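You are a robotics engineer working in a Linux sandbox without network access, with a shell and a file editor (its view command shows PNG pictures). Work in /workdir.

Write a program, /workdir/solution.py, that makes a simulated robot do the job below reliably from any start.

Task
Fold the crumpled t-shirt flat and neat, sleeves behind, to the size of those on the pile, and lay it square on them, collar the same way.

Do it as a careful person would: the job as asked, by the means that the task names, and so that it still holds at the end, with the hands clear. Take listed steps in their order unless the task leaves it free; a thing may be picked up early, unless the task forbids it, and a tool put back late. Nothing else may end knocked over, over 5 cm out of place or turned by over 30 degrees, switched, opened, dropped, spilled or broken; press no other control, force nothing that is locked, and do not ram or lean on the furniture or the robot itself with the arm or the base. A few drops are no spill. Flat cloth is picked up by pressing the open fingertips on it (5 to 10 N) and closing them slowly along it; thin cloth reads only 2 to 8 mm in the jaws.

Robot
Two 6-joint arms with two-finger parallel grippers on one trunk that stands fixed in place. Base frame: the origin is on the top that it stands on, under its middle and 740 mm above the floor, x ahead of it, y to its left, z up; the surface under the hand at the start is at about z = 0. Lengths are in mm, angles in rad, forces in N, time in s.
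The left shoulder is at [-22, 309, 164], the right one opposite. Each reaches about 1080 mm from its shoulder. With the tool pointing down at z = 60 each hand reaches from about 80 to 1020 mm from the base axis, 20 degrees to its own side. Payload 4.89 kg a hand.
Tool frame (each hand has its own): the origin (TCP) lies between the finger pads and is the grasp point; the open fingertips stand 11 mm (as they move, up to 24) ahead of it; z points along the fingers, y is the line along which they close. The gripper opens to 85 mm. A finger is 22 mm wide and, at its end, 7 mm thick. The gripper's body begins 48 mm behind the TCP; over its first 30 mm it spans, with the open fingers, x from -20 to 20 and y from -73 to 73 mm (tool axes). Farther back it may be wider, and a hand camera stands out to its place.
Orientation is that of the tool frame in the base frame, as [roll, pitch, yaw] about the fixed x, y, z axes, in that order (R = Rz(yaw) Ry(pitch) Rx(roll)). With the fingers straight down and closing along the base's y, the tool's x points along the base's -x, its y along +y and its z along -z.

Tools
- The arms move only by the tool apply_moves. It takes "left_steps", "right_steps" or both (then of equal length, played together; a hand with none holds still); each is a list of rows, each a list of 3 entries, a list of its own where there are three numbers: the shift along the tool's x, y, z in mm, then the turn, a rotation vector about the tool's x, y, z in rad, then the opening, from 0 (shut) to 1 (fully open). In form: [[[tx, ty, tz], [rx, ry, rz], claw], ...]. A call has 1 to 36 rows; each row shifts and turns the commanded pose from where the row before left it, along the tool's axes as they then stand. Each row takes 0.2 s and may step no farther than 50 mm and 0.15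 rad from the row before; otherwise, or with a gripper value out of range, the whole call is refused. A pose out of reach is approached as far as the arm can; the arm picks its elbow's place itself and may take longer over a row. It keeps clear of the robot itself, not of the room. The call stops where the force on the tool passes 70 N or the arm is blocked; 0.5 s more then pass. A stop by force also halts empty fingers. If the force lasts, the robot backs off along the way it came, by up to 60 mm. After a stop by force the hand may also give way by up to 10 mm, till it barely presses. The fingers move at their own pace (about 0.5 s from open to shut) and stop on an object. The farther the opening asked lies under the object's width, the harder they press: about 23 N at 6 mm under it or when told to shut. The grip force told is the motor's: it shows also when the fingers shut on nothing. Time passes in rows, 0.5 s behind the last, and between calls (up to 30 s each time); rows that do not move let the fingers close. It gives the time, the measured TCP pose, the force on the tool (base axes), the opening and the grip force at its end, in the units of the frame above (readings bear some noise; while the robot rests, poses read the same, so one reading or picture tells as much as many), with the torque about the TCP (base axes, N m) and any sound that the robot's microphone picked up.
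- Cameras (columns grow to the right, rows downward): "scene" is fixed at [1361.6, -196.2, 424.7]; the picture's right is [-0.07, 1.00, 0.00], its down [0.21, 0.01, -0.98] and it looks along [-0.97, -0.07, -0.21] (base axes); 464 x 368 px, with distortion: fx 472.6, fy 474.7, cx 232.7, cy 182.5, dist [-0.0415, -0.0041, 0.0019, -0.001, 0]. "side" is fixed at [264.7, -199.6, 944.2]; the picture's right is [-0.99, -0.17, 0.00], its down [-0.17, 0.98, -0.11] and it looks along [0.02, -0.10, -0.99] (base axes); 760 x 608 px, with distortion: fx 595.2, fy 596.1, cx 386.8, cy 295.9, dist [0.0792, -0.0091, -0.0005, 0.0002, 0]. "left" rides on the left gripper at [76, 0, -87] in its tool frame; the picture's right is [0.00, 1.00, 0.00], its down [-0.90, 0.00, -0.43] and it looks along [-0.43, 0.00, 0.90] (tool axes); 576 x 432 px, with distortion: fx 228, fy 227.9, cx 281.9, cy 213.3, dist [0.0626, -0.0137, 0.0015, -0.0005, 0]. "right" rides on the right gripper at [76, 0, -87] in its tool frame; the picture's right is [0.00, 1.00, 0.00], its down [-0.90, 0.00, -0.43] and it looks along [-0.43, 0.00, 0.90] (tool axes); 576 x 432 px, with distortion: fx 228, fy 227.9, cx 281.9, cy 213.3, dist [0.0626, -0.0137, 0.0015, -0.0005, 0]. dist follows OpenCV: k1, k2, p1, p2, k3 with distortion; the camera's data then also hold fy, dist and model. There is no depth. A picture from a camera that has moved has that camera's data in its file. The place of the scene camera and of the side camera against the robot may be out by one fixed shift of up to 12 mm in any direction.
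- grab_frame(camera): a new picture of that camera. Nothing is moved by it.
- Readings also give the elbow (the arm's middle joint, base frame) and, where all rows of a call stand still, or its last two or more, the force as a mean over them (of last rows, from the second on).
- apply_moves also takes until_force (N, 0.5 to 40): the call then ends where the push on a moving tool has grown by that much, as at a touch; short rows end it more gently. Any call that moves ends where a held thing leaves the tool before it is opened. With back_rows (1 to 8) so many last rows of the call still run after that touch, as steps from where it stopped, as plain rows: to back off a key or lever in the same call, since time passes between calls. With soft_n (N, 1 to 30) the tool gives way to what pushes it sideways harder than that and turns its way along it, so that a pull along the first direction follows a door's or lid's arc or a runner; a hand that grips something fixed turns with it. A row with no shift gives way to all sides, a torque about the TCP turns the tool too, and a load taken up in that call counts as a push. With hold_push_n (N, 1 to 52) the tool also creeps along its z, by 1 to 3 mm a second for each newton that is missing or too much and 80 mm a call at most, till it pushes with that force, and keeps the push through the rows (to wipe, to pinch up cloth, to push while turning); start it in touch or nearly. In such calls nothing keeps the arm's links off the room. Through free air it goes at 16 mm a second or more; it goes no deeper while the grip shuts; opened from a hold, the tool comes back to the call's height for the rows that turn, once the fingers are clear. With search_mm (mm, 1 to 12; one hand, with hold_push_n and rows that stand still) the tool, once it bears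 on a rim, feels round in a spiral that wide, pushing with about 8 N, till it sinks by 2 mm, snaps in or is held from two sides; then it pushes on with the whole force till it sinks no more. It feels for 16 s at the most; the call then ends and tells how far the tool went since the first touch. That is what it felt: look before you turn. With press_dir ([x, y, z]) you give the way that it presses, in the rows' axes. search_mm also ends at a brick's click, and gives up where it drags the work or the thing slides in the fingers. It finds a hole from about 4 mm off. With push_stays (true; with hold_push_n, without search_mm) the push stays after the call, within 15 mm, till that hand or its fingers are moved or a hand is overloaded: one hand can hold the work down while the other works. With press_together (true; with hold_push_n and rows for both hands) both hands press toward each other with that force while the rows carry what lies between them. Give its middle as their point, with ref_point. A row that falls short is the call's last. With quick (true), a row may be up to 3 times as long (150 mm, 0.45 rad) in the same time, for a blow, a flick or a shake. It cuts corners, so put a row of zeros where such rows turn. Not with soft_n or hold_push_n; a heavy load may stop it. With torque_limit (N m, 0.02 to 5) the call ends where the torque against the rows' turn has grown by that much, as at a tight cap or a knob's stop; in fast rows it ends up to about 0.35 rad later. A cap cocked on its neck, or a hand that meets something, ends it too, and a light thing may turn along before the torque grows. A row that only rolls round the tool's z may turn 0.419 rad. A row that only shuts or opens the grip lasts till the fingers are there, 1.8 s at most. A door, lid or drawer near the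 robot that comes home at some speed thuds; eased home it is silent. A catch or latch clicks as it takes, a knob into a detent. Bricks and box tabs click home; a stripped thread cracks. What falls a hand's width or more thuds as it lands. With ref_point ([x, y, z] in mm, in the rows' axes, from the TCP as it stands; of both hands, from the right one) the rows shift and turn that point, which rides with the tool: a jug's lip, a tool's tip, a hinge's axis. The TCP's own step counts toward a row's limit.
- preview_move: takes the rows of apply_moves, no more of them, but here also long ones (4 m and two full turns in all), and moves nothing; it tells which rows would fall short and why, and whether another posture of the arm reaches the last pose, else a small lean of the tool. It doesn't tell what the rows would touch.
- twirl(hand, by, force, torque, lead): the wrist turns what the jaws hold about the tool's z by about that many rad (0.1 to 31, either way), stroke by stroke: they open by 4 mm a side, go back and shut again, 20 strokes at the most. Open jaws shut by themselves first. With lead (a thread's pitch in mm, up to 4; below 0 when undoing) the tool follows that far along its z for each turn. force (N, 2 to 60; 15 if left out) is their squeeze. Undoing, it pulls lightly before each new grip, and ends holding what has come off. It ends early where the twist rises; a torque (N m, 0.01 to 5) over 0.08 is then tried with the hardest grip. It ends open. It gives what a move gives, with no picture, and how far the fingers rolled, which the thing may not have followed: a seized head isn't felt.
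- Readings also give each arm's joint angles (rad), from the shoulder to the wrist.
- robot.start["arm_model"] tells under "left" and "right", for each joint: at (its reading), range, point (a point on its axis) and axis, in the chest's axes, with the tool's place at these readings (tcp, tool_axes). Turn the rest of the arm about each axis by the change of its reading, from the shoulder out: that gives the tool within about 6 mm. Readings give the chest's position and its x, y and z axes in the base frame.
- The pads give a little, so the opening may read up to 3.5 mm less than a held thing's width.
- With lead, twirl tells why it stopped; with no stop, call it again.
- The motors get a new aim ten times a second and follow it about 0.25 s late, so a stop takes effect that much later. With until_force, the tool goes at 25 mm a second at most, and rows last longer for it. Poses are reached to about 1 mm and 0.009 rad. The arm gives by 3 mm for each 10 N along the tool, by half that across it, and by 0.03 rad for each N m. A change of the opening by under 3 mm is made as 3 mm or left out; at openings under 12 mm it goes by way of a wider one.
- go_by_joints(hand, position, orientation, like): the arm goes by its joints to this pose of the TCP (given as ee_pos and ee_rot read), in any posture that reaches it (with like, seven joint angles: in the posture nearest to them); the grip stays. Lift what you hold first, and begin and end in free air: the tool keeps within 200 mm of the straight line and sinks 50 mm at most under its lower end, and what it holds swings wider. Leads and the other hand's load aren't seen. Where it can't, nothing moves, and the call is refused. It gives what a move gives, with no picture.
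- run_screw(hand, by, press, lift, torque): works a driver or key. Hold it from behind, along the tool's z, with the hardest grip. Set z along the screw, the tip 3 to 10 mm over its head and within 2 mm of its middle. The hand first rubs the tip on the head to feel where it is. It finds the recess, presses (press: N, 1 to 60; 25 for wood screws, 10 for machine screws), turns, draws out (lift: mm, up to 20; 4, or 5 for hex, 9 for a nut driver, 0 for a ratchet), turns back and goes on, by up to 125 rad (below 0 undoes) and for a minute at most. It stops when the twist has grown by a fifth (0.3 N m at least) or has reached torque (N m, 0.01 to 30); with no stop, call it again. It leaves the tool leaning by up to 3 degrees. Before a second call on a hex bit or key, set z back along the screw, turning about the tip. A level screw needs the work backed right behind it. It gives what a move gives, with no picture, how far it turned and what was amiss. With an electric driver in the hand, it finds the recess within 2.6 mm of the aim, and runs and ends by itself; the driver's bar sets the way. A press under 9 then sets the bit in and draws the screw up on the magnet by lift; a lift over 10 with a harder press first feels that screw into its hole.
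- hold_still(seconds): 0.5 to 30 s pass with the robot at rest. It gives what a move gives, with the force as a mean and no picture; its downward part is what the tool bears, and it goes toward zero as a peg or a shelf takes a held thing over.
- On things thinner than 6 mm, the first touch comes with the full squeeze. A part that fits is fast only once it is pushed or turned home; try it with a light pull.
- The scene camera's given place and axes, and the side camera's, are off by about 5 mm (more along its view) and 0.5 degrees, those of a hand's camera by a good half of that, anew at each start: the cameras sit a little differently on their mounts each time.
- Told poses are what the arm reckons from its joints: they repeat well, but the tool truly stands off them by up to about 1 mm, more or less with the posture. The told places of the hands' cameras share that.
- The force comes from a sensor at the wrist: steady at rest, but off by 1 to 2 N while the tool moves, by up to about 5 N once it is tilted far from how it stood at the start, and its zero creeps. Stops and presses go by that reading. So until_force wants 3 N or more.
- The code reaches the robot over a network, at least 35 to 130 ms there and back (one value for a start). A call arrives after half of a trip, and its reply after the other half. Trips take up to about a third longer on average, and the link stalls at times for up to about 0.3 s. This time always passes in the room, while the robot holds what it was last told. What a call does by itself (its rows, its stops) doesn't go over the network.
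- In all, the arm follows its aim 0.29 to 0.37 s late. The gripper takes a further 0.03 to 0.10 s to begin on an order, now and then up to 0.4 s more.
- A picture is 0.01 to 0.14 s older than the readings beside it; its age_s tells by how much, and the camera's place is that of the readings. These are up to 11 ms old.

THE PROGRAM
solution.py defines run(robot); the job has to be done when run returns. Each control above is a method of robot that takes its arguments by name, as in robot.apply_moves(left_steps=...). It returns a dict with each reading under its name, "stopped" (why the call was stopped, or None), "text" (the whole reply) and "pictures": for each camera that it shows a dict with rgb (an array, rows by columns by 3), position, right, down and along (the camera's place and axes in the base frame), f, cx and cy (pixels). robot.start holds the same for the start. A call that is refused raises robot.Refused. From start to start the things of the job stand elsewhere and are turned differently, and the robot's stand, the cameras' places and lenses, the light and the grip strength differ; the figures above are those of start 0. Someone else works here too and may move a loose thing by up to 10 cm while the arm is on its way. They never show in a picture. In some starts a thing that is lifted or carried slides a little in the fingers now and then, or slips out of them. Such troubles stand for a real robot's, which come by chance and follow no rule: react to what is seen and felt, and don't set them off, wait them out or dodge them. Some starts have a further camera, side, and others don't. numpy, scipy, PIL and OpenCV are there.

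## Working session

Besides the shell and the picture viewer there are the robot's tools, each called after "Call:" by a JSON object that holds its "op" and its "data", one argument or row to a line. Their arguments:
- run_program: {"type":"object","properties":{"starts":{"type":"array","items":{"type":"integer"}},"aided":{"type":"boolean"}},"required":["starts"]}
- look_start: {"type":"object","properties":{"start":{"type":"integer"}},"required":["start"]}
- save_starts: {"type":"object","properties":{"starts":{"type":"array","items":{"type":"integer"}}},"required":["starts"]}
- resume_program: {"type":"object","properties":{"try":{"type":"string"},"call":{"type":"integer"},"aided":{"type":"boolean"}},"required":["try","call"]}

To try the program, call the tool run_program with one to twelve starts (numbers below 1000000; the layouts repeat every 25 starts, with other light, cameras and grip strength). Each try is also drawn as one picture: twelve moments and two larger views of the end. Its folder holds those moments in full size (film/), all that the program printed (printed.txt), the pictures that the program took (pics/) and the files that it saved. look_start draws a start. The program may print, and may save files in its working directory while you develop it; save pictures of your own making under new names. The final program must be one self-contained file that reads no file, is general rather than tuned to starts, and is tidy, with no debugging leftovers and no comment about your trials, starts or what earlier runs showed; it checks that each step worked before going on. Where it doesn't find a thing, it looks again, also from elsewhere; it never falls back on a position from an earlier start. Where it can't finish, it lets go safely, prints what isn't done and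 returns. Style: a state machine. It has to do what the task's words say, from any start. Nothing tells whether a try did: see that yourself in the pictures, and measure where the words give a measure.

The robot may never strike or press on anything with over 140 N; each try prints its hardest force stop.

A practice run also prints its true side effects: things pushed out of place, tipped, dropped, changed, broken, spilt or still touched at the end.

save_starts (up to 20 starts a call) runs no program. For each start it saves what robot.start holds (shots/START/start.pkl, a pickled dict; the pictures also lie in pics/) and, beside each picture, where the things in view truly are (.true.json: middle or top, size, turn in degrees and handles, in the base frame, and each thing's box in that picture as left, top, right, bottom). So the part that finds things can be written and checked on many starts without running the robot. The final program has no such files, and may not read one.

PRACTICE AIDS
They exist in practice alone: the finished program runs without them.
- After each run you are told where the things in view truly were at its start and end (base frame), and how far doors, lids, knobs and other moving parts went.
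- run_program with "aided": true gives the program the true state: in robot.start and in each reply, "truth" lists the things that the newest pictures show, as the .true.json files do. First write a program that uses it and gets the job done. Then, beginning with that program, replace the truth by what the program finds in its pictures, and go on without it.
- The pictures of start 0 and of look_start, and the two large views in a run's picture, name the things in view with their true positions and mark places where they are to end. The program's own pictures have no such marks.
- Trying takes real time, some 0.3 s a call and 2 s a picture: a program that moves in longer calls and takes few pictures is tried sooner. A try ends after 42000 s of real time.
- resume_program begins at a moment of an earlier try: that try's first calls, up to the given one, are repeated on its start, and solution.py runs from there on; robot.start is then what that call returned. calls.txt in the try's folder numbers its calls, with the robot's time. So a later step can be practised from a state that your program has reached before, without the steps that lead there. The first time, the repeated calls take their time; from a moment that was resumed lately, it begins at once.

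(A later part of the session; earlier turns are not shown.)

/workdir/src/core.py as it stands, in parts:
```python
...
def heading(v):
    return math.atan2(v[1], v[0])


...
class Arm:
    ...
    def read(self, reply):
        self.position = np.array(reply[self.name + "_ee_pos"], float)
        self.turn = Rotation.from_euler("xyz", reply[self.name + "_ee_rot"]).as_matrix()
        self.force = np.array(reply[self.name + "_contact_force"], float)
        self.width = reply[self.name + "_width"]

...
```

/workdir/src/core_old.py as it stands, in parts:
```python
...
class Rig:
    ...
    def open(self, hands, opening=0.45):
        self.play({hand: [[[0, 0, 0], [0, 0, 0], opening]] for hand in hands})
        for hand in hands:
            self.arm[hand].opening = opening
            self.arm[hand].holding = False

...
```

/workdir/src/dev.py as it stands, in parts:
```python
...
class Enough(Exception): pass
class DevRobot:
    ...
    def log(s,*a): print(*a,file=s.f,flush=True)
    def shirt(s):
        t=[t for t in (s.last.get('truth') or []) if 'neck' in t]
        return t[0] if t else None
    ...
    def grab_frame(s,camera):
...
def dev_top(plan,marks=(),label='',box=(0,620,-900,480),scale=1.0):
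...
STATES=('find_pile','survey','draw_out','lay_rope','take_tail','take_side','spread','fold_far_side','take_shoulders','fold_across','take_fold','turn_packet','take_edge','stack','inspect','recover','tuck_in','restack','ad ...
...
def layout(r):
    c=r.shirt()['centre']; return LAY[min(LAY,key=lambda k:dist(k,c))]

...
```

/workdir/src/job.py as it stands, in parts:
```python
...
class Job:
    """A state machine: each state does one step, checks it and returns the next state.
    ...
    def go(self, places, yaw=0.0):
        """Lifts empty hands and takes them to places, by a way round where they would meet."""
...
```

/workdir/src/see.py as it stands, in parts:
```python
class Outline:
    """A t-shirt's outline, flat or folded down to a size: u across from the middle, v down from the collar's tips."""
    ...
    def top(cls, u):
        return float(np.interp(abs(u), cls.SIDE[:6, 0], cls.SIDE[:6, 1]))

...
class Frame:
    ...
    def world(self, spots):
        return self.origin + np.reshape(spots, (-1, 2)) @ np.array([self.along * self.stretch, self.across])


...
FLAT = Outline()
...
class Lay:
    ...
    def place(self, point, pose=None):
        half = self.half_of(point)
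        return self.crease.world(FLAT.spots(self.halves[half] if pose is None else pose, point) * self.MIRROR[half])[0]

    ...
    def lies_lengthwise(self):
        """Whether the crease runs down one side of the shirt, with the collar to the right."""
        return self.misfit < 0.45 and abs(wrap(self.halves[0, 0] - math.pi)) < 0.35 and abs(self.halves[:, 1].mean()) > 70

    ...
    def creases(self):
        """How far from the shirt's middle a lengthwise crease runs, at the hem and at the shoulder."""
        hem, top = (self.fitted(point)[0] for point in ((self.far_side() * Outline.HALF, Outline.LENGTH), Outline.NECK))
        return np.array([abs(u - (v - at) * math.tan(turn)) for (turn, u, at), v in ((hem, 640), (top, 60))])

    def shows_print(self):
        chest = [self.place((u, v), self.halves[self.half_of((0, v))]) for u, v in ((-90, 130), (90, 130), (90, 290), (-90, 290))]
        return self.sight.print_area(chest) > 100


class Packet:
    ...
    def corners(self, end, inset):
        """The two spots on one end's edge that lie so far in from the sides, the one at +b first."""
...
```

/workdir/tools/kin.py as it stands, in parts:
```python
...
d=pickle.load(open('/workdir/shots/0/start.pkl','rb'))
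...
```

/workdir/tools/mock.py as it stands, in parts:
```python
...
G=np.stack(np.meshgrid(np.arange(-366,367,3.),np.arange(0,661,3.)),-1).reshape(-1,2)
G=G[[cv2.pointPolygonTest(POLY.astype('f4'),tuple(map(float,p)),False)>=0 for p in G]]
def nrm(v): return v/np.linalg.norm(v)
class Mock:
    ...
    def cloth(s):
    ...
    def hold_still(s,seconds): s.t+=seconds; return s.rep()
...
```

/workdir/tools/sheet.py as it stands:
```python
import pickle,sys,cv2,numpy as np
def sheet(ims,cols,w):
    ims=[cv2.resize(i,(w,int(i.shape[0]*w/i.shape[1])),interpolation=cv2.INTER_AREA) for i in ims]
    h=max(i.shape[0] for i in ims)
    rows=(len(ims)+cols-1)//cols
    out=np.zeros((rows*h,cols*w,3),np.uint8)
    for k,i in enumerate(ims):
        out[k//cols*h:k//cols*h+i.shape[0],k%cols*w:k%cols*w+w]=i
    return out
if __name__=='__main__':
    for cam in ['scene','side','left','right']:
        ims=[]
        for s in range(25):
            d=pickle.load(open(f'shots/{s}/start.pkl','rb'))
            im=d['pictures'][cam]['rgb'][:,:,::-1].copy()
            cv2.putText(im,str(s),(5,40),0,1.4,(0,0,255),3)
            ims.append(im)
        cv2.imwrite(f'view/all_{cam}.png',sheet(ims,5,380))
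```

```bash
cd /workdir; cat src/dev.py; cat src/e5.py; cat src/e9.py; cat tools/mock.py
```

```text
import pickle, time
class Enough(Exception): pass
class DevRobot:
    def __init__(s,robot):
        s.limit=1e9; s.r=robot; s.start=dict(robot.start); s.start.setdefault('chest position',[0,0,164]); s.start.setdefault('arm_model',{h:{'point':[[60,y,0]]} for h,y in zip(HANDS,(420,-420))}); s.Refused=robot.Refused; s.t0=time.time(); s.f=open('log.txt','w'); s.n=0; s.last=dict(robot.start); s.tag=''; s.calls=0
    def log(s,*a): print(*a,file=s.f,flush=True)
    def shirt(s):
        t=[t for t in (s.last.get('truth') or []) if 'neck' in t]
        return t[0] if t else None
    def apply_moves(s,**kw):
        if s.last.get('time',0)>s.limit: raise Enough()
        rep=s.r.apply_moves(**kw); s.calls+=1
        s.last.update({k:v for k,v in rep.items() if k!='truth'})
        n=max(len(v) for k,v in kw.items() if k.endswith('steps'))
        f=lambda v:'['+' '.join('%.0f'%x for x in v)+']'
        g=lambda v:'['+' '.join('%.1f'%x for x in v)+']'
        s.log(f"#{s.calls} [{time.time()-s.t0:5.0f}] t={rep['time']} {s.tag} n={n} {'push' if 'hold_push_n' in kw else ''}",*[f"{h[0].upper()}{f(rep[h+'_ee_pos'])} w{rep[h+'_width']} F{g(rep[h+'_contact_force'])}" for h in HANDS], 'STOP '+rep['stopped'][:90] if rep['stopped'] else '')
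        known=('time','left_','right_','chest','left joints','right joints','stops so far','stopped in','hardest press')
        extra=[l for l in rep['text'].split('\n') if l and not l.startswith(known)]
        if extra: s.log('     text:',' | '.join(extra)[:500])
        return rep
    def grab_frame(s,camera):
        rep=s.r.grab_frame(camera=camera); s.calls+=1
        if rep.get('truth'): s.last['truth']=rep['truth']
        s.n+=1
        p=dict(rep['pictures'][camera]); p['state']={k:v for k,v in s.last.items() if k not in('pictures','text')}; p['camera']=camera
        p['png']=cv2.imencode('.png',np.asarray(p.pop('rgb')))[1]
        pickle.dump(p,open(f'p{s.n:03d}_{s.tag}_{camera}.pkl','wb'))
        t=s.shirt()
        s.log(f"#{s.calls} pic {s.n} {camera} {s.tag}",([[round(x) for x in c] for c in t['own_corners']+[t['neck']]],t['lies_open']) if t and rep.get('truth') else '')
        return rep
    def __getattr__(s,name):
        def call(**kw):
            s.calls+=1
            return getattr(s.r,name)(**kw)
        return call

def dev_top(plan,marks=(),label='',box=(0,620,-900,480),scale=1.0):
    im=np.clip(plan.colour*[215,208,190],0,255).astype('u1')
    i0,i1=[int((x-plan.LOW[0])/2) for x in box[:2]]; j0,j1=[int((y-plan.LOW[1])/2) for y in box[2:]]
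    im=im[i0:i1,j0:j1][::-1,::-1,::-1].copy()
    def px(p): return (int(((box[3]-p[1])/2-0.5)*scale),int(((box[1]-p[0])/2-0.5)*scale))
    for x in range(-300,1000,100):
        for y in range(-1100,800,100): cv2.circle(im,px((x,y)),1,(0,0,255),-1)
    for m in marks:
        if isinstance(m[0],str):
            cv2.circle(im,px(m[1]),3,m[2],1); cv2.putText(im,m[0],(px(m[1])[0]+4,px(m[1])[1]-3),0,0.4,m[2],1)
        else: cv2.polylines(im,[np.array([px(q) for q in m[0]])],True,m[1],1)
    cv2.putText(im,label,(4,14),0,0.45,(255,0,255),1)
    return im

STATES=('find_pile','survey','draw_out','lay_rope','take_tail','take_side','spread','fold_far_side','take_shoulders','fold_across','take_fold','turn_packet','take_edge','stack','inspect','recover','tuck_in','restack','adjust')
def instrument(job,r,limit=1e9):
    count=[0]
    def wrapped(name,f):
        def g():
            r.tag=name
            if r.last.get('time',0)>limit and name in('draw_out','take_side'): raise Enough()
            r.log('--',name,'at call',r.calls); sight=job.sight
            nxt=f()
            if name in('survey','take_shoulders','take_tail','inspect','fold_across','turn_packet') and job.sight is not None and job.sight is not sight:
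                count[0]+=1; mk=[]; lab=f"{count[0]} t={r.last.get('time')} {name}>{getattr(nxt,'tag',None)}"
                t=r.shirt()
                if t: mk+=[(n,c,(0,255,255)) for n,c in zip(['HR','HL','SL','SR','N'],t['own_corners']+[t['neck']])]
                lay=job.lay
                if name=='survey' and lay:
                    O=FLAT.corners; O=np.concatenate([np.linspace(a,b,20) for a,b in zip(O,np.roll(O,-1,0))])
                    mk.append(([lay.place(p) for p in O],(0,255,0)))
                    lab+=f' mis {lay.misfit:.2f} lw {lay.lies_lengthwise()} up {lay.face_up()} cr {lay.crease_at(50):.0f} {lay.crease_at(640):.0f}'
                    r.log('   halves',lay.halves.round(2).tolist())
                if getattr(nxt,'tag','')=='take_side': mk+=[(f'{q.point[0]:.0f},{q.point[1]:.0f}',q.place,(255,255,255)) for q in job.grips]
                if getattr(nxt,'tag','')=='draw_out': mk.append(('tip',job.tip,(255,255,255)))
                if name in('take_shoulders','fold_across','turn_packet'):
                    s=job.strip if name=='take_shoulders' else job.packet; lab+=f' w {s.width:.0f} l {s.length:.0f} bulge {s.bulge:.0f} mis {s.misfit:.1f} at {s.frame.world([s.length/2,0]).round()} {math.degrees(heading(s.frame.along)):.1f}'
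                    mk.append((s.frame.world(Outline(s.width,s.length).corners[:,::-1]),(0,255,0)))
                if job.pile: mk.append((job.pile.frame.world(Outline(job.pile.width,job.pile.length).corners[:,::-1]),(0,128,255)))
                r.log('  ',lab); cv2.imwrite(f'v{count[0]:02d}.jpg',dev_top(job.sight.plan,mk,lab))
            if name in('find_pile','take_shoulders') and job.pile:
                p=job.pile; r.log('   pile',p.frame.world([p.length/2,0]).round(),round(math.degrees(heading(p.frame.along)),1),round(p.width),round(p.length),'top',job.pile_top,'edge',job.edge)
            return nxt
        g.tag=name
        return g
    for name in STATES:
        if hasattr(job,name): setattr(job,name,wrapped(name,getattr(job,name)))
LAY={(309,-197):0,(304,-154):1,(289,-202):2,(281,-151):3,(270,-202):4,(284,-181):5,(298,-200):6,(241,-172):7,(286,-156):8,(326,-277):9,(274,-186):10,(296,-235):11,(338,-174):12,(284,-185):13,(244,-181):14,(261,-191):15,(275,-183):16,(286,-202):17,(322,-139):18,(305,-229):19,(340,-270):20,(293,-207):21,(346,-225):22,(314,-205):23,(260,-186):24}
def layout(r):
    c=r.shirt()['centre']; return LAY[min(LAY,key=lambda k:dist(k,c))]

def dev_setup(job,y=292):
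    job.edge=550.; job.pile_top=38.
    p=Packet.__new__(Packet); p.frame=Frame((163,y),(1,0)); p.width,p.length=279.,363.; job.pile=p
    plan=Plan([]); job.pile_patch=cv2.fillPoly(np.zeros(plan.seen.shape,np.uint8),[plan.pixels(p.frame.world(Outline(310,410).corners[:,::-1]-[20,0]))],1)

def run(robot):
    r=DevRobot(robot); r.log(time.ctime()); r.limit=215
    job=Job(r); k=layout(r)
    job.TAPER=(14.,24.,6.)[k%3]; r.log('layout',k,'taper',job.TAPER)
    def hanging():
        for c in ('right','scene'): r.grab_frame(camera=c)
    job.hanging=hanging
    def inspect():
        x,y=job.pile.frame.world([job.pile.length/2,0])[0]
        job.go({"left": [x+20,y-20,530], "right": [420,-120,250]})
        r.hold_still(seconds=1.5)
        for c in ('left','right','scene'): r.grab_frame(camera=c)
        t=r.shirt(); r.log('FINAL',t)
    job.inspect=inspect
    job.strip_is_neat=lambda: job.strip.width<340
    instrument(job,r,limit=140)
    try: job.run()
    except (Enough,GiveUp) as e: r.log('END',repr(e))
    except Exception:
        import traceback; r.log(traceback.format_exc()); print('crash')
    r.log(time.ctime())

def run(robot):
    r=DevRobot(robot); r.log(time.ctime()); r.limit=175
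    job=Job(r); dev_setup(job,298); rig=job.rig
    for a in rig.arm.values(): a.opening=0.42
    job.sight=job.see_shirt([rig.picture('left')],12.0); job.packet=p=Packet(job.sight,np.array([0,-1.]))
    r.log('packet',p.width,p.length,p.frame.origin,p.frame.along)
    def hanging():
        for c in ('right','left','scene'): r.grab_frame(camera=c)
    job.hanging=hanging
    def inspect():
        x,y=job.pile.frame.world([job.pile.length/2,0])[0]
        job.go({"left": [x+20,y-20,530], "right": [420,-120,250]})
        for c in ('left','scene'): r.grab_frame(camera=c)
        t=r.shirt(); r.log('FINAL',t)
    job.inspect=inspect
    job.recover=lambda: None
    instrument(job,r)
    try: job.run(job.turn_packet)
    except (Enough,GiveUp) as e: r.log('END',repr(e))
    except Exception:
        import traceback; r.log(traceback.format_exc()); print('crash')
    r.log(time.ctime())
"""Stand-in for the robot: kinematics, clearances and a paper-like cloth."""
import sys,pickle,json,os,numpy as np,importlib.util,cv2,math
sys.path.insert(0,'/workdir/tools')
from kin import Kin
from scipy.spatial.transform import Rotation as Rot
from scipy.spatial import cKDTree
SIDE=np.array([(0,17),(45,12),(78,0),(93,18),(206,68),(365,185),(277,307),(236,283),(236,660)],float)
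POLY=np.r_[SIDE,SIDE[:0:-1]*[-1,1]]
G=np.stack(np.meshgrid(np.arange(-366,367,3.),np.arange(0,661,3.)),-1).reshape(-1,2)
G=G[[cv2.pointPolygonTest(POLY.astype('f4'),tuple(map(float,p)),False)>=0 for p in G]]
def nrm(v): return v/np.linalg.norm(v)
class Mock:
    class Refused(Exception): pass
    def __init__(s,n,m):
        d=pickle.load(open(f'/workdir/shots/{n}/start.pkl','rb')); s.start=d; s.m=m; s.rng=np.random.default_rng(n)
        d['truth']=json.load(open(f'/workdir/shots/{n}/pics/000_side.true.json'))['things']
        s.K={h:Kin(d['arm_model'][h],np.array(d['chest position'])) for h in('left','right')}
        s.q={h:s.K[h].at.copy() for h in s.K}; s.p={h:np.array(d[h+'_ee_pos']) for h in s.K}; s.R={h:Rot.from_euler('xyz',d[h+'_ee_rot']).as_matrix() for h in s.K}
        s.w={h:85. for h in s.K}; s.t=0; s.arms={h:m.Arm(h,d) for h in s.K}
        t=[t for t in d['truth'] if 'neck' in t][0]
        s.P=np.array(t['centre'][:2])+(G-[0,330])*[.5,.55]; s.hold={}; s.top={}; s.w0={}; s.face=0; s.pile=np.array([161,244 if n%25 in(9,20) else 294.]); s.f={h:np.zeros(3) for h in s.K}
    def rep(s,stopped=None):
        r={'stopped':stopped,'text':'','time':round(s.t,1),'pictures':{}}
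        for h in s.K:
            r[h+'_ee_pos']=s.p[h].round(1).tolist(); r[h+'_ee_rot']=Rot.from_matrix(s.R[h]).as_euler('xyz').tolist()
            q=s.q[h]; r[h+'_joint angles']=[q[0],q[1],0,*q[2:]]; r[h+'_contact_force']=s.f[h].tolist(); r[h+'_width']=s.w[h]
        return r
    def cloth(s):
        hs=list(s.hold)
        if len(hs)==1 and s.top[hs[0]]>700:
            h=hs[0]; d=np.linalg.norm(G-G[s.hold[h]],axis=1); e=G[d.argmax()]-G[s.hold[h]]; c=(G-G[s.hold[h]])@nrm(e[::-1]*[1,-1])
            s.P=s.p[h][:2]+np.c_[c*0.25,d-170]; s.face=0
        if len(hs)==2:
            a,b=G[s.hold['left']],G[s.hold['right']]; A,B=s.p['left'][:2],s.p['right'][:2]
            T=max(0,np.linalg.norm(A-B)-np.linalg.norm(a-b)+20)*0.15; u=np.r_[nrm(A-B),0]; s.f={'left':-T*u,'right':T*u}
            e=nrm(a-b); E=nrm(A-B); c=(G-b)@(e[::-1]*[1,-1])
            tag=s.dev.tag; U=np.where(abs(G[:,0])>140,np.sign(G[:,0])*280-G[:,0],G[:,0]); n=E[::-1]*[1,-1]
            if tag in('stack','restack'):
                s.P=(A+B)/2+np.outer(np.where(G[:,1]<363,G[:,1],np.maximum(726-G[:,1],100))-61,n)+np.outer(U,E); s.face=1
            elif tag=='spread' and min(s.top.values())>400:
                if s.w0.get('laid'):
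                    mid=(s.w0['B']+B)/2; e2=nrm(A-mid); n2=e2[::-1]*[1,-1]; d=(s.w0['P']-(A-26*n2))@n2; s.P=s.w0['P']-2*np.outer(np.minimum(d,0),n2)
                else:
                    s.P=(A+B)/2+np.outer((G-(a+b)/2)@e,E)+np.outer(abs(c)-26,n); s.face=-np.sign(a[0])
                    if s.p['left'][2]<60: s.w0={'laid':1,'B':B.copy(),'P':s.P.copy()}
            elif tag=='fold_far_side' and min(s.top.values())>45:
                g=nrm(np.array([s.P[G[:,0]==0][0]-s.P[G[:,0]==0][-1]])[0]); n=g[::-1]*[1,-1]
                mid=(s.at+B)/2@n-11; d=s.P0@n-mid; s.P=s.P0-2*np.outer(np.maximum(d,0),n)
        else: s.f={h:np.zeros(3) for h in s.K}; s.w0={}
    def apply_moves(s,**kw):
        k=3 if kw.get('quick') else 1
        ns=[len(kw[h+'_steps']) for h in s.K if h+'_steps' in kw]; assert len(set(ns))==1 and 1<=ns[0]<=36
        s.t+=0.2*ns[0]+0.8+(1 if 'hold_push_n' in kw else 0)
        bad={h:[] for h in s.K}; near=(999,); pole=(999,); back=(999,); stopped=None
        for i in range(ns[0]):
            for h in s.K:
                if h+'_steps' not in kw: continue
                d,rv,o=kw[h+'_steps'][i]
                assert np.linalg.norm(d)<=50*k+1e-6 and np.linalg.norm(rv)<=0.15*k and 0<=o<=1,(d,rv,o)
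                s.p[h]=s.p[h]+s.R[h]@d; s.R[h]=s.R[h]@Rot.from_rotvec(rv).as_matrix()
                if o>0: s.hold.pop(h,None)
                elif 'hold_push_n' in kw:
                    dd=np.linalg.norm(s.P-s.p[h][:2],axis=1)
                    if dd.min()<10:
                        c=np.flatnonzero(dd<dd.min()+2.5); s.hold[h]=c[np.argmin(abs(G[c,0]))]; s.top[h]=0; s.at=s.p['right'][:2].copy(); s.P0=s.P.copy()
                s.w[h]=round(o*85,1) if o>0 else 3.0*(h in s.hold)
                if h in s.hold: s.top[h]=max(s.top[h],s.p[h][2])
                s.q[h],e=s.K[h].ik(s.p[h],s.R[h],s.q[h])
                W=s.p[h]-242*s.R[h][:,2]; rr=np.linalg.norm((W-s.K[h].pt[0])[:2])
                if e>2 or rr<np.interp(s.p[h][2],[300,600],[258,170]) or abs(np.sin(s.q[h][4]))<0.25: bad[h].append((s.p[h].round().tolist(),round(e),round(rr),s.q[h].round(2).tolist()))
                if 'until_force' in kw and s.p[h][2]<59: stopped='touch'
            r=s.rep()
            for a in s.arms.values(): a.read(r)
            L={h:a.limbs() for h,a in s.arms.items()}
            near=min(near,(round(s.m.clearance(L['left'],L['right'])),i,s.p['left'].round().tolist(),s.p['right'].round().tolist()))
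            for h in L: pole=min(pole,(round(s.m.clearance(L[h],[(np.array([0,0,0.]),np.array([0,0,60.]),45),(np.array([-60,0,105.]),np.array([45,0,105.]),33),(np.array([0,0,100.]),np.array([-120,0,800.]),18)])),h,s.p[h].round().tolist()))
            for h in L: back=min(back,(round(min(min(a[0],b[0])-r for a,b,r in L[h])),h,s.p[h].round().tolist()))
            if stopped: break
        s.cloth(); s.n=getattr(s,'n',0)+1
        for h in s.K:
            if bad[h]: print('  REACH',round(s.t),s.dev.tag,h,len(bad[h]),bad[h][0],bad[h][-1])
        if near[0]<40: print('  ARMS',round(s.t),s.dev.tag,near)
        if back[0]<-238: print('  BACK',round(s.t),s.dev.tag,back)
        if pole[0]<25: print('  POLE',round(s.t),s.dev.tag,pole)
        return s.rep(stopped)
    def grab_frame(s,camera):
        p=dict(s.start['pictures'][camera])
        if camera in s.K:
            R=s.R[camera]; p['position']=s.p[camera]+R@[76,0,-87]; p['right']=R@[0,1,0]; p['down']=R@[-.903,0,-.43]; p['along']=R@[-.43,0,.903]; p['dist']=np.zeros(5)
            v,u=np.mgrid[:432,:576]; ray=((u-p['cx'])/p['f'])[...,None]*p['right']+((v-p['cy'])/p.get('fy',p['f']))[...,None]*p['down']+p['along']
            def px(P): return np.round((np.asarray(P)[...,::-1]+[1200,400])/2).astype('i4')
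            tex=np.full((700,1100,3),(205,198,178),'u1'); m=np.zeros((700,1100),'u1'); q=np.clip(px(s.P),0,[1099,699]); m[q[:,1],q[:,0]]=1
            tex[cv2.morphologyEx(m,cv2.MORPH_CLOSE,np.ones((4,4),'u1'))>0]=(58,92,145)
            if s.face>0:
                q=np.clip(px(s.P[(abs(abs(G[:,0])-70)<45)&(abs(G[:,1]-200)<12)]),0,[1099,699]); m[:]=0; m[q[:,1],q[:,0]]=1; tex[cv2.dilate(m,np.ones((2,2),'u1'))>0]=(200,200,200)
            tex[475:]=(120,125,128)
            pl=np.zeros((700,1100),'u1'); cv2.fillPoly(pl,[px(s.pile+s.m.Outline(290,384).corners[:,::-1]-[12,0])],1)
            def hit(z):
                P=p['position']-ray*((p['position'][2]-z)/np.minimum(ray[...,2:],-1e-3)); return ((P[...,1]+1200)/2).astype('f4'),((P[...,0]+400)/2).astype('f4')
            p['rgb']=cv2.remap(tex,*hit(4),1,borderValue=(120,125,128)); p['rgb'][cv2.remap(pl,*hit(29),0)>0]=(58,92,145)
        r=s.rep(); r['pictures']={camera:p}
        t=dict([t for t in s.start['truth'] if 'neck' in t][0]); at=lambda u,v:[*s.P[np.linalg.norm(G-[u,v],axis=1).argmin()],5]
        t['own_corners']=[at(-230,655),at(230,655),at(360,185),at(-360,185)]; t['neck']=at(0,18); r['truth']=[t]; return r
    def preview_move(s,**kw): return {'text':'every row is in reach'}
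    def hold_still(s,seconds): s.t+=seconds; return s.rep()
if __name__=='__main__':
    spec=importlib.util.spec_from_file_location('solution','/workdir/solution.py'); m=importlib.util.module_from_spec(spec); spec.loader.exec_module(m)
    for n in sys.argv[1:]:
        os.system(f'rm -rf /tmp/mock{n}; mkdir -p /tmp/mock{n}'); os.chdir(f'/tmp/mock{n}')
        r=Mock(int(n),m); r.dev=type('D',(),{'tag':''})
        if hasattr(m,'DevRobot'):
            init=getattr(m,'_init',m.DevRobot.__init__); m._init=init
            def new(self,robot): init(self,robot); robot.dev=self
            m.DevRobot.__init__=new
        m.run(r); print('start',n,'sim time',round(r.t))
```

```bash
cd /workdir; cat tools/z.py tools/lays.py tools/fin.py tools/vs.py tools/show.py; ls runs/016_start13; cat runs/016_start13/log.txt | cut -c1-220 | head -90
```

```text
import sys; sys.path.insert(0,'tools')
from lib import *
m=module(('core','see','job','dev')); d=pickle.load(open('shots/0/start.pkl','rb'))
def V(f):
    p=loadp(f); st={**d,**p['state']}; v=m.View(p,p['camera'],{h:m.Arm(h,st) for h in m.HANDS}); v.state=st; return v
def G(run,*ns): return [V(glob.glob(f'runs/{run}/p{n:03d}*')[0]) for n in ns]
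def crop(f,box,scale):
    im=loadp(glob.glob(f)[0])['rgb'][box[1]:box[3],box[0]:box[2],::-1]; return cv2.resize(im,None,fx=scale,fy=scale,interpolation=cv2.INTER_CUBIC)
exec(open('tools/z.py').read())
import os,re,math
def lays(run):
    """(views, held, label) for each survey that follows a lay"""
    L=open(f'runs/{run}/log.txt').read().split('\n'); out=[]; ends=None; pics=[]
    for l in L:
        g=re.search(r'spread n=\d+ +L\[(\S+) (\S+) (\S+)\] w(\S+) .*R\[(\S+) (\S+) (\S+)\] w(\S+)',l)
        if g and float(g[3])<45 and float(g[4])<20 and ends is None: ends=np.array([[g[1],g[2]],[g[5],g[6]]],float)
        g=re.search(r'pic (\d+) \w+ survey',l)
        if g: pics.append(int(g[1]))
        if 'survey>' in l:
            if ends is not None: out.append((pics[-2:],ends,l.strip()))
            ends=None; pics=[]
    return out
class R: start={**d}
def job_for(run):
    vs=G(run,1,2); R.start={**d,**vs[1].state}; job=m.Job(R); p=m.Plan(vs,0.0); job.edge=p.front_edge(); job.pile_patch=job.folded_patches(p)[0]
    q=m.Packet.__new__(m.Packet); q.frame=m.Frame((163,294),(1,0)); q.width,q.length=279.,363.; job.pile=q; job.pile_top=38.
    return job
def draw(job,lay,label,mk=()):
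    O=m.FLAT.corners; O=np.concatenate([np.linspace(a,b,20) for a,b in zip(O,np.roll(O,-1,0))])
    im=m.dev_top(job.sight.plan,[([lay.place(p) for p in O],(0,255,0)),*mk],label,box=(40,600,-860,140))
    for p in job.sight.border[::4]: cv2.circle(im,(int((140-p[1])/2-.5),int((600-p[0])/2-.5)),1,(0,0,255),-1)
    return im
exec(open('tools/z.py').read())
def topview(run,n,z,py=298,box=(100,620,-320,480),s=2):
    v=G(run,n)[0]; p=m.Plan([v],z)
    t=[t for t in v.state.get('truth') or [] if 'neck' in t]; mk=[]
    if t:
        t=t[0]; mk=[(k,c,(0,255,255)) for k,c in zip(['HR','HL','SL','SR','N'],t['own_corners']+[t['neck']])]
        mk.append(([c[:2] for c in t['corners']],(0,255,0)))
    mk.append((m.Frame((163,py),(1,0)).world(m.Outline(279,363).corners[:,::-1]),(0,128,255)))
    return cv2.resize(m.dev_top(p,mk,'',box=box),None,fx=s,fy=s,interpolation=cv2.INTER_CUBIC)
import sys,glob,cv2,numpy as np
sys.path.insert(0,'/workdir/tools')
from sheet import sheet
run=sys.argv[1]; first=int(sys.argv[2]); cols=int(sys.argv[3]); rows=[]
for n in sys.argv[4:]:
    fs=sorted(glob.glob(f'/workdir/runs/{run}_start{n}/v*.jpg'))[first-1:first-1+cols]
    ims=[cv2.imread(f) for f in fs]
    ims=[np.vstack([im[:20,0:470],im[20:290,170:640]]) for im in ims]
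    for im in ims: cv2.putText(im,n,(3,285),0,0.6,(0,0,255),2)
    ims+=[np.zeros((290,470,3),'u1')]*(cols-len(ims)); rows.append(np.hstack(ims))
cv2.imwrite('/workdir/view/a.png',np.vstack(rows))
import sys,glob,pickle,cv2,numpy as np
sys.path.insert(0,'/workdir/tools')
from sheet import sheet
def load(f):
    if f.endswith('.pkl'):
        p=pickle.load(open(f,'rb')); return (cv2.imdecode(p['png'],1) if 'png' in p else p['rgb'])[:,:,::-1].copy()
    return cv2.imread(f)
if __name__=='__main__':
    cols=int(sys.argv[1]); w=int(sys.argv[2]); ims=[]
    for f in sys.argv[3:]:
        im=load(f); im=cv2.resize(im,(w,int(im.shape[0]*w/im.shape[1])),interpolation=cv2.INTER_AREA if im.shape[1]>w else cv2.INTER_CUBIC)
        t=f.split('/'); cv2.putText(im,(t[1] if len(t)>2 else '')+' '+t[-1][:-4],(3,14),0,0.45,(0,0,255),1); ims.append(im)
    cv2.imwrite('/workdir/view/a.png',sheet(ims,cols,w))
calls.txt
film
film.png
log.txt
p001_find_pile_left.pkl
p002_find_pile_right.pkl
p003_find_pile_left.pkl
p004_survey_left.pkl
p005_survey_right.pkl
p006_take_tail_left.pkl
p007_survey_left.pkl
p008_survey_right.pkl
p009_survey_left.pkl
p010_survey_right.pkl
p011_survey_left.pkl
p012_survey_right.pkl
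p013_survey_left.pkl
p014_survey_right.pkl
p015_survey_left.pkl
p016_survey_right.pkl
pics
printed.txt
solution.py
v01.jpg
v02.jpg
v03.jpg
v04.jpg
v05.jpg
v06.jpg
v07.jpg
Tue Dec 29 06:44:44 2026
layout 13 taper 24.0
-- find_pile at call 0
#1 [    4] t=1.5 find_pile n=4  L[299 -80 560] w85.1 F[0.3 0.5 -0.7] R[330 -580 560] w85.1 F[0.1 0.3 -0.1] 
#2 pic 1 left find_pile ([[322, -151, 36], [205, -114, 38], [228, -207, 35], [364, -178, 43], [237, -310, 35]], 0.3)
#3 pic 2 right find_pile ([[322, -151, 36], [205, -114, 38], [228, -207, 35], [364, -178, 43], [237, -310, 35]], 0.3)
#4 [   14] t=3.9 find_pile n=7  L[402 281 130] w85.1 F[1.0 0.4 -0.5] R[330 -580 560] w85.1 F[0.1 0.3 0.1] 
#5 [   26] t=8.1 find_pile n=9  L[402 281 49] w85.1 F[0.8 0.5 -0.2] R[330 -580 560] w85.1 F[0.3 0.2 0.3] STOP stopped in row 7 (left hand): the force on the tool changed by as much as was asked; the c
#6 [   33] t=10.2 find_pile n=7  L[382 292 530] w85.1 F[0.6 0.4 -0.6] R[330 -580 560] w85.1 F[0.4 0.2 0.2] 
#7 pic 3 left find_pile ([[322, -151, 36], [205, -114, 38], [228, -207, 35], [364, -178, 43], [237, -310, 35]], 0.3)
   pile [[349. 294.]] 0.1 281 366 top 38.4 edge 545.0
-- survey at call 7
#8 [   41] t=13.1 survey n=5  L[301 -79 561] w85.1 F[0.4 0.4 -0.6] R[330 -579 560] w85.1 F[-0.2 -0.2 0.2] 
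#9 pic 4 left survey ([[322, -151, 36], [205, -114, 38], [228, -207, 35], [364, -178, 43], [237, -310, 35]], 0.3)
#10 pic 5 right survey ([[322, -151, 36], [205, -114, 38], [228, -207, 35], [364, -178, 43], [237, -310, 35]], 0.3)
   1 t=13.1 survey>draw_out
-- draw_out at call 10
#11 [   51] t=16.4 draw_out n=7  L[420 230 421] w85.1 F[0.0 -0.3 -0.1] R[234 6 299] w85.1 F[-0.2 -0.6 0.2] 
#12 [   79] t=18.6 draw_out n=7  L[420 230 421] w85.1 F[0.0 0.0 -0.2] R[234 6 30] w36.1 F[0.2 -0.4 2.5] 
#13 [  887] t=26.0 draw_out n=9 push L[420 230 421] w85.1 F[0.0 -0.3 -0.2] R[234 6 29] w6.4 F[1.5 -1.1 7.2] 
-- lay_rope at call 13
#14 [ 1261] t=30.0 lay_rope n=12  L[420 230 421] w85.1 F[0.2 -0.1 -0.1] R[409 -70 858] w3.1 F[-1.7 2.1 0.2] 
#15 [ 1628] t=34.1 lay_rope n=17  L[420 230 421] w85.1 F[0.0 -0.4 0.0] R[397 -760 129] w3.1 F[0.3 0.1 -0.1] 
-- take_tail at call 15
#16 [ 1772] t=35.6 take_tail n=4  L[299 -79 560] w85.1 F[0.0 0.6 -0.5] R[397 -761 129] w3.1 F[-0.1 0.5 -0.2] 
#17 pic 6 left take_tail ([[341, -463, 1], [355, -766, 2], [371, -449, 18], [370, -245, 1], [495, -293, 26]], 0.28)
#18 [ 2010] t=38.2 take_tail n=9  L[316 -258 31] w36.1 F[0.2 0.0 0.8] R[397 -761 129] w3.1 F[0.1 0.8 -0.2] 
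#19 [ 2682] t=46.1 take_tail n=9 push L[316 -259 28] w7.3 F[0.6 0.8 7.8] R[397 -761 129] w3.1 F[0.0 0.5 -0.2] 
   2 t=46.1 take_tail>spread
-- spread at call 19
#20 [ 2908] t=49.0 spread n=10  L[600 -8 566] w6.7 F[0.1 -1.7 -1.8] R[599 -590 569] w3.1 F[-0.4 1.1 -1.0] 
#21 [ 2970] t=50.0 spread n=1  L[599 15 566] w6.7 F[-0.5 -4.0 -1.4] R[598 -614 569] w3.1 F[-0.1 4.0 -0.7] 
#22 [ 3309] t=54.2 spread n=18  L[174 -48 34] w6.7 F[0.6 -1.1 1.0] R[172 -669 36] w3.1 F[0.6 1.8 0.5] 
#23 [ 3392] t=55.3 spread n=1  L[174 -47 33] w36.1 F[0.4 0.9 -0.2] R[172 -670 36] w36.4 F[-0.4 0.4 0.2] 
-- survey at call 23
#24 [ 3504] t=58.2 survey n=10  L[300 -78 556] w36.1 F[0.4 0.2 -0.1] R[328 -580 558] w36.4 F[-0.1 0.3 -0.2] 
#25 pic 7 left survey ([[553, -444, 13], [304, -756, 2], [515, -547, 9], [214, -65, 19], [388, -198, 2]], 0.52)
#26 pic 8 right survey ([[553, -444, 13], [304, -756, 2], [515, -547, 9], [214, -65, 19], [388, -198, 2]], 0.52)
   halves [[0.91, 60.0, 311.0], [0.8, 26.0, 286.0]]
   3 t=58.2 survey>take_side mis 0.23 lw False up True cr 270 340
-- take_side at call 26
#27 [ 3567] t=62.3 take_side n=13  L[445 -334 27] w36.1 F[0.6 0.3 0.6] R[272 -752 30] w36.4 F[-0.5 0.0 1.3] 
#28 [ 4403] t=70.4 take_side n=9 push L[446 -334 27] w5.3 F[1.8 -0.4 7.5] R[272 -753 28] w4.8 F[-0.9 1.2 6.5] 
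-- spread at call 28
#29 [ 4648] t=74.0 spread n=10  L[599 -43 566] w4.8 F[0.1 -0.2 -2.0] R[600 -617 567] w2.0 F[-0.2 0.1 -0.2] 
#30 [ 4759] t=75.8 spread n=1  L[600 -18 566] w4.8 F[0.2 -1.0 -1.6] R[600 -641 567] w2.0 F[-0.3 1.3 -0.4] 
#31 [ 4814] t=76.7 spread n=1  L[600 -10 566] w4.8 F[-0.6 -1.8 -1.1] R[601 -648 567] w2.0 F[0.2 2.5 -0.4] 
#32 [ 5194] t=81.8 spread n=18  L[174 -38 33] w4.8 F[1.4 -0.2 2.0] R[174 -670 35] w2.0 F[0.4 0.7 0.5] 
#33 [ 5297] t=83.8 spread n=1  L[174 -38 33] w35.6 F[1.0 0.2 0.4] R[174 -670 34] w36.1 F[0.1 -0.5 0.3] 
-- survey at call 33
#34 [ 5336] t=86.5 survey n=10  L[300 -79 556] w35.6 F[-0.1 0.8 0.1] R[330 -578 558] w36.1 F[-0.7 0.1 0.1] 
#35 pic 9 left survey ([[559, -600, -47], [203, -675, 2], [355, -161, 7], [578, -97, -111], [304, 7, 2]], 0.74)
#36 pic 10 right survey ([[559, -600, -47], [203, -675, 2], [355, -161, 7], [578, -97, -111], [304, 7, 2]], 0.74)
   halves [[-0.1, 166.0, 349.0], [-0.18, 187.0, 349.0]]
   4 t=86.5 survey>take_side mis 0.10 lw True up False cr 134 238
-- take_side at call 36
#37 [ 5346] t=89.1 take_side n=11  L[212 -48 260] w35.6 F[0.7 0.4 -0.1] R[253 -627 262] w36.1 F[-0.2 0.5 0.5] 
     text: left hand out of reach, approached as far as the arm can: row 6 (row 6: the arm would meet the other arm; short by 49.0 mm and 0.192 rad) | right hand out of reach, approached as far as the arm can: row 6 (row
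#38 [ 5354] t=91.8 take_side n=9 push L[211 -48 246] w0.0 F[0.5 0.7 -0.1] R[253 -627 250] w0.0 F[-0.2 0.0 0.2] 
#39 [ 5359] t=93.3 take_side n=5  L[218 -52 270] w40.9 F[0.1 0.4 -0.4] R[253 -625 274] w40.9 F[0.0 -0.5 -0.2] 
     text: right hand out of reach, approached as far as the arm can: row 4 (row 4: the arm would meet the other arm; short by 3.0 mm and 0.0 rad)
#40 [ 5367] t=96.0 take_side n=9 push L[218 -52 254] w0.0 F[0.7 0.1 -0.4] R[253 -625 260] w0.0 F[-0.2 -0.1 0.8] 
#41 [ 5372] t=97.7 take_side n=5  L[224 -56 257] w45.6 F[0.4 0.7 -0.3] R[254 -621 284] w45.6 F[0.3 0.0 -0.2] 
     text: right hand out of reach, approached as far as the arm can: row 5 (row 5: the arm would meet the other arm; short by 21.0 mm and 0.0 rad)
#42 [ 5380] t=100.4 take_side n=9 push L[224 -56 239] w0.0 F[0.2 0.3 0.0] R[254 -621 269] w0.0 F[-0.2 0.1 0.7] 
#43 [ 5383] t=101.6 take_side n=1  L[224 -56 239] w36.1 F[0.2 0.7 -0.2] R[254 -621 269] w36.1 F[0.1 0.2 0.6] 
-- survey at call 43
#44 [ 5391] t=104.2 survey n=9  L[301 -79 559] w36.1 F[0.6 0.7 -0.2] R[330 -579 559] w36.1 F[-0.4 -0.8 -0.1] 
#45 pic 11 left survey ([[559, -600, -47], [203, -675, 2], [355, -161, 7], [578, -97, -111], [304, 7, 2]], 0.74)
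#46 pic 12 right survey ([[559, -600, -47], [203, -675, 2], [355, -161, 7], [578, -97, -111], [304, 7, 2]], 0.74)
   halves [[-0.12, 160.0, 349.0], [-0.18, 187.0, 349.0]]
   5 t=104.2 survey>take_side mis 0.10 lw True up False cr 134 238
-- take_side at call 46
#47 [ 5400] t=106.7 take_side n=11  L[211 -48 264] w36.1 F[0.4 0.4 -0.2] R[253 -628 264] w36.1 F[0.2 -0.4 0.4] 
     text: left hand out of reach, approached as far as the arm can: row 6 (row 6: the arm would meet the other arm; short by 49.0 mm and 0.209 rad) | right hand out of reach, approached as far as the arm can: row 6 (row
#48 [ 5412] t=110.2 take_side n=9 push L[211 -48 244] w0.0 F[0.8 0.1 -0.1] R[253 -628 247] w0.0 F[0.2 -0.3 1.2] 
#49 [ 5417] t=111.7 take_side n=5  L[218 -52 268] w41.2 F[0.6 0.5 -0.7] R[253 -627 272] w40.9 F[0.4 -0.6 -0.1] 
     text: right hand out of reach, approached as far as the arm can: row 4 (row 4: the arm would meet the other arm; short by 5.0 mm and 0.0 rad)
#50 [ 5426] t=114.1 take_side n=9 push L[218 -52 252] w0.0 F[0.6 0.3 0.0] R[254 -628 258] w0.0 F[-0.1 0.0 0.5] 
#51 [ 5432] t=115.8 take_side n=5  L[224 -56 267] w45.6 F[0.4 0.3 0.3] R[253 -624 274] w45.9 F[-0.1 -0.2 0.6] 
     text: left hand out of reach, approached as far as the arm can: row 5 (row 5: the arm would meet the other arm; short by 12.0 mm and 0.0 rad) | right hand out of reach, approached as far as the arm can: row 5 (row 5
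#52 [ 5441] t=118.6 take_side n=9 push L[224 -56 249] w0.0 F[0.4 -0.1 0.3] R[253 -624 257] w0.0 F[-0.2 -0.6 0.4] 
#53 [ 5445] t=119.7 take_side n=1  L[224 -56 249] w36.1 F[0.6 0.1 0.6] R[253 -624 257] w36.1 F[-0.2 -0.6 0.4] 
-- survey at call 53
#54 [ 5453] t=122.3 survey n=9  L[299 -81 560] w36.1 F[0.3 -0.2 -0.5] R[331 -580 559] w36.1 F[-0.1 -0.3 -0.3] 
#55 pic 13 left survey ([[559, -600, -47], [203, -675, 2], [355, -161, 7], [578, -97, -111], [304, 7, 2]], 0.74)
#56 pic 14 right survey ([[559, -600, -47], [203, -675, 2], [355, -161, 7], [578, -97, -111], [304, 7, 2]], 0.74)
   halves [[-0.1, 166.0, 348.0], [-0.18, 186.0, 348.0]]
   6 t=122.3 survey>take_side mis 0.10 lw True up False cr 131 240
-- take_side at call 56
```

View /workdir/start0/pics/000_side.png

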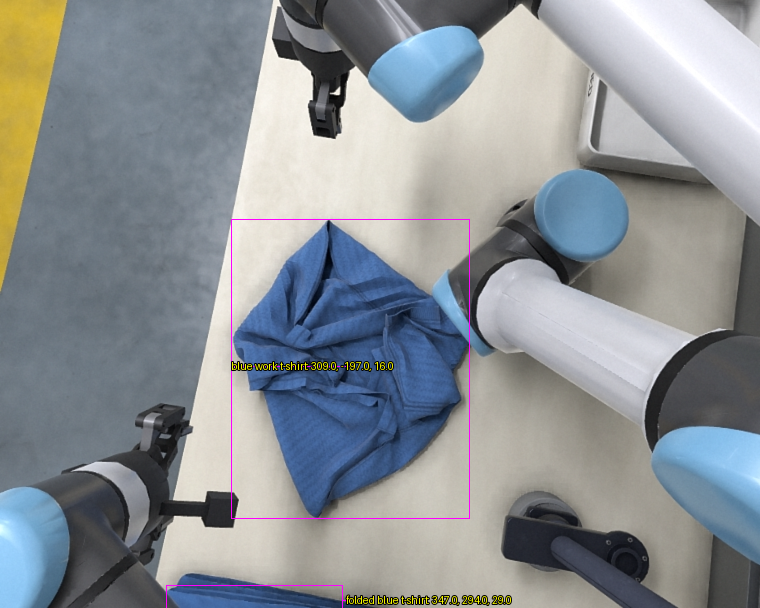

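```bash
cd /workdir; python - <<'EOF'
import re
s=open('src/dev.py').read()
a=s.index("STATES=("); b=s.index("LAY={")
new='''STATES=('find_pile','survey','draw_out','lay_rope','take_ends','take_side','spread','fold_far_side','take_hem','fold_across','take_packet','stack','inspect','recover','take_strip','take_back','look_at_strip','look_at_packet')
def instrument(job,r,limit=1e9):
    count=[0]
    def wrapped(name,f):
        def g():
            r.tag=name
            if r.last.get('time',0)>limit and name in('draw_out','take_side'): raise Enough()
            r.log('--',name,'at call',r.calls); sight,pile=job.sight,job.pile
            nxt=None
            try: nxt=f()
            finally:
              if job.sight is not None and job.sight is not sight:
                count[0]+=1; mk=[]; lab=f"{count[0]} t={r.last.get('time')} {name}>{getattr(nxt,'tag',None)}"
                t=r.shirt()
                if t: mk+=[(n,c,(0,255,255)) for n,c in zip(['HR','HL','SL','SR','N'],t['own_corners']+[t['neck']])]
                lay=job.lay
                if name=='survey' and lay:
                    O=FLAT.corners; O=np.concatenate([np.linspace(a,b,20) for a,b in zip(O,np.roll(O,-1,0))])
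                    mk.append(([lay.place(p) for p in O],(0,255,0)))
                    lab+=f' mis {lay.misfit:.2f} lw {lay.lies_lengthwise()} up {job.face_up}'
                    if lay.lies_lengthwise(): lab+=f' pr {lay.shows_print()} cr {lay.creases().round()}'
                    r.log('   halves',lay.halves.round(2).tolist(),lay.crease.stretch)
                if getattr(nxt,'tag','')=='take_side': mk+=[(f'{q.point[0]:.0f},{q.point[1]:.0f}',q.place,(255,255,255)) for q in job.grips]
                if getattr(nxt,'tag','')=='draw_out': mk.append(('tip',job.tip,(255,255,255)))
                if name in('take_hem','take_packet','look_at_strip','look_at_packet') and job.packet:
                    s=job.packet; lab+=f' w {s.width:.0f} l {s.length:.0f} bulge {s.bulge:.0f} mis {s.misfit:.1f} at {s.frame.world([s.length/2,0]).round()} {math.degrees(heading(s.frame.along)):.1f}'
                    mk.append((s.frame.world(Outline(s.width,s.length).corners[:,::-1]),(0,255,0)))
                if job.pile: mk.append((job.pile.frame.world(Outline(job.pile.width,job.pile.length).corners[:,::-1]),(0,128,255)))
                r.log('  ',lab); cv2.imwrite(f'v{count[0]:02d}.jpg',dev_top(job.sight.plan,mk,lab))
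              if job.pile is not pile:
                p=job.pile; r.log('   pile',p.frame.world([p.length/2,0]).round(),round(math.degrees(heading(p.frame.along)),1),round(p.width),round(p.length),'top',job.pile_top,'edge',job.edge)
            return nxt
        g.tag=name
        return g
    for name in STATES:
        if hasattr(job,name): setattr(job,name,wrapped(name,getattr(job,name)))
'''
s=s[:a]+new+s[b:]
s=s.replace("    c=r.shirt()['centre'];","    if not r.shirt(): return -1\n    c=r.shirt()['centre'];")
open('src/dev.py','w').write(s)
open('src/e10.py','w').write('''
def run(robot):
    r=DevRobot(robot); r.log(time.ctime()); r.limit=235
    job=Job(r); k=layout(r); r.log('layout',k)
    def watch():
        if r.tag in('fold_far_side','fold_across','stack'):
            for c in ('right','left','scene'): r.grab_frame(camera=c)
    job.watch=watch
    def inspect():
        x,y=job.pile.frame.world([job.pile.length/2,0])[0]
        job.go({"left": [x+20,y-20,530], "right": [470,-150,330]})
        r.hold_still(seconds=1.0)
        for c in ('left','right','scene'): r.grab_frame(camera=c)
        r.log('FINAL',r.shirt())
    job.inspect=inspect
    instrument(job,r,limit=150)
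    try: job.run()
    except (Enough,GiveUp) as e: r.log('END',repr(e))
    except Exception:
        import traceback; r.log(traceback.format_exc()); print('crash')
    r.log(time.ctime())
''')
s=open('tools/mock.py').read()
a=s.index("    def cloth(s):"); b=s.index("    def apply_moves")
new='''    def cloth(s):
        hs=list(s.hold)
        if len(hs)==1 and s.top[hs[0]]>700:
            h=hs[0]; d=np.linalg.norm(G-G[s.hold[h]],axis=1); e=G[d.argmax()]-G[s.hold[h]]; c=(G-G[s.hold[h]])@nrm(e[::-1]*[1,-1])
            s.P=s.p[h][:2]+np.c_[c*0.22,20-d*0.93]; s.face=0
        if len(hs)==2:
            a,b=G[s.hold['left']],G[s.hold['right']]; A,B=s.p['left'][:2],s.p['right'][:2]
            T=max(0,np.linalg.norm(A-B)-np.linalg.norm(a-b)+20)*0.15; u=np.r_[nrm(A-B),0]; s.f={'left':-T*u,'right':T*u}
            e=nrm(a-b+1e-6); E=nrm(A-B); c=(G-b)@(e[::-1]*[1,-1])
            tag=s.dev.tag; U=np.where(abs(G[:,0])>140,np.sign(G[:,0])*280-G[:,0],G[:,0]); n=E[::-1]*[1,-1]
            if tag in('stack','restack'):
                s.f={h:np.zeros(3) for h in s.K}
                s.P=(A+B)/2+np.outer(np.where(G[:,1]<363,G[:,1],np.maximum(726-G[:,1],100))-61,n)+np.outer(U,E); s.face=1
            elif tag=='fold_across':
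                s.f={h:np.zeros(3) for h in s.K}
                if s.p['left'][2]>200:
                    s.tip=np.array([(A+B)[0]/2,-310.]); s.P=s.tip+np.c_[U,np.minimum(G[:,1],450)]
                elif hasattr(s,'tip'): s.P=s.tip+np.c_[U,np.where(G[:,1]<360,G[:,1],np.maximum(720-G[:,1],75))]
            elif tag=='spread' and min(s.top.values())>400:
                if s.w0.get('laid'): pass
                else:
                    s.P=(A+B)/2+np.outer((G-(a+b)/2)@e,E)+np.outer(abs(c)-26*(abs(c)>0),n); s.face=-np.sign(a[0])
                    if s.p['left'][2]<60: s.w0={'laid':1,'B':B.copy(),'P':s.P.copy()}
            elif tag=='fold_far_side' and min(s.top.values())>45:
                g=nrm(np.array([s.P0[G[:,0]==0][-1]-s.P0[G[:,0]==0][0]])[0]); n=g[::-1]*[1,-1]
                mid=(s.at+B)/2@n-11; d=s.P0@n-mid; s.P=s.P0-2*np.outer(np.maximum(d,0),n)
        else: s.f={h:np.zeros(3) for h in s.K}; s.w0={}
'''
s=s[:a]+new+s[b:]
s=s.replace("s.w[h]=round(o*85,1) if o>0 else 3.0*(h in s.hold)","s.w[h]=round(o*85,1) if o>0 else (8.0 if s.dev.tag in('take_hem','take_packet') else 3.0)*(h in s.hold)")
open('tools/mock.py','w').write(s)
EOF
cat src/core.py src/see.py src/job.py src/dev.py src/e10.py > solution.py; time python tools/mock.py 0; cut -c1-200 /tmp/mock0/log.txt | grep -v "^#"
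```

```text
  POLE 166 spread (20, 'left', [134.0, -72.0, 37.0])
  POLE 167 spread (20, 'left', [134.0, -72.0, 37.0])
start 0 sim time 170
Tue Dec 29 11:40:46 2026
layout 0
-- find_pile at call 0
   pile [[341. 294.]] 0.0 298 390 top 39.0 edge 552.0
-- survey at call 7
   1 t=10.2 survey>draw_out
-- draw_out at call 10
-- lay_rope at call 13
-- take_ends at call 16
   2 t=37.8 take_ends>spread
-- spread at call 21
-- survey at call 25
   halves [[-2.39, 79.0, 359.0], [-2.39, 79.0, 361.0]] 0.985
   3 t=50.6 survey>draw_out mis 0.06 lw False up None
-- draw_out at call 28
-- lay_rope at call 31
-- take_ends at call 34
   4 t=78.4 take_ends>spread
-- spread at call 39
-- survey at call 43
   halves [[-0.83, -29.0, 410.0], [-0.83, -29.0, 410.0]] 0.985
   5 t=91.2 survey>draw_out mis 0.06 lw False up None
-- draw_out at call 46
-- lay_rope at call 49
-- take_ends at call 52
   6 t=118.0 take_ends>spread
-- spread at call 57
-- survey at call 61
   halves [[-0.55, 8.0, 371.0], [-0.55, 0.0, 375.0]] 1.0
   7 t=130.8 survey>draw_out mis 0.05 lw False up None
-- draw_out at call 64
-- lay_rope at call 67
-- take_ends at call 70
   8 t=157.4 take_ends>spread
-- spread at call 75
-- survey at call 79
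   halves [[-2.37, 62.0, 376.0], [-2.37, 62.0, 376.0]] 0.985
   9 t=170.4 survey>draw_out mis 0.05 lw False up None
END Enough()
Tue Dec 29 11:40:56 2026
real	0m11.681s
user	0m12.180s
sys	0m1.089s
```

```bash
cd /workdir; python tools/show.py 2 690 /tmp/mock0/v0[2-5].jpg; grep -n "spread\|take_ends" /tmp/mock0/log.txt | head -12 | cut -c1-160
```

```text
25:-- take_ends at call 16
26:#17 [    2] t=31.0 take_ends n=15  L[300 -80 560] w85.0 F[0.0 0.0 0.0] R[330 -580 560] w35.7 F[0.0 0.0 0.0] 
27:#18 pic 6 left take_ends ([[380, -40, 5], [317, -346, 5], [380, -601, 5], [479, -401, 5], [459, -542, 5]], 0.3)
28:#19 pic 7 right take_ends ([[380, -40, 5], [317, -346, 5], [380, -601, 5], [479, -401, 5], [459, -542, 5]], 0.3)
29:#20 [    2] t=34.2 take_ends n=12  L[380 -28 30] w35.7 F[0.0 0.0 0.0] R[396 -566 30] w35.7 F[0.0 0.0 0.0] 
30:#21 [    2] t=37.8 take_ends n=9 push L[380 -28 30] w3.0 F[0.0 -0.0 -0.0] R[396 -566 30] w3.0 F[-0.0 0.0 0.0] 
31:   2 t=37.8 take_ends>spread
32:-- spread at call 21
33:#22 [    2] t=40.4 spread n=9  L[607 -76 570] w3.0 F[-0.0 -0.0 -0.0] R[607 -624 570] w3.0 F[0.0 0.0 0.0] 
34:#23 [    2] t=41.4 spread n=1  L[607 -52 570] w3.0 F[-0.0 -5.8 -0.0] R[607 -648 570] w3.0 F[0.0 5.8 0.0] 
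35:#24 [    2] t=46.8 spread n=23  L[136 -94 37] w3.0 F[0.6 -5.0 -0.0] R[201 -682 37] w3.0 F[-0.6 5.0 0.0] 
36:#25 [    2] t=47.8 spread n=1  L[136 -94 37] w35.7 F[0.0 0.0 0.0] R[201 -682 37] w35.7 F[0.0 0.0 0.0] 
```

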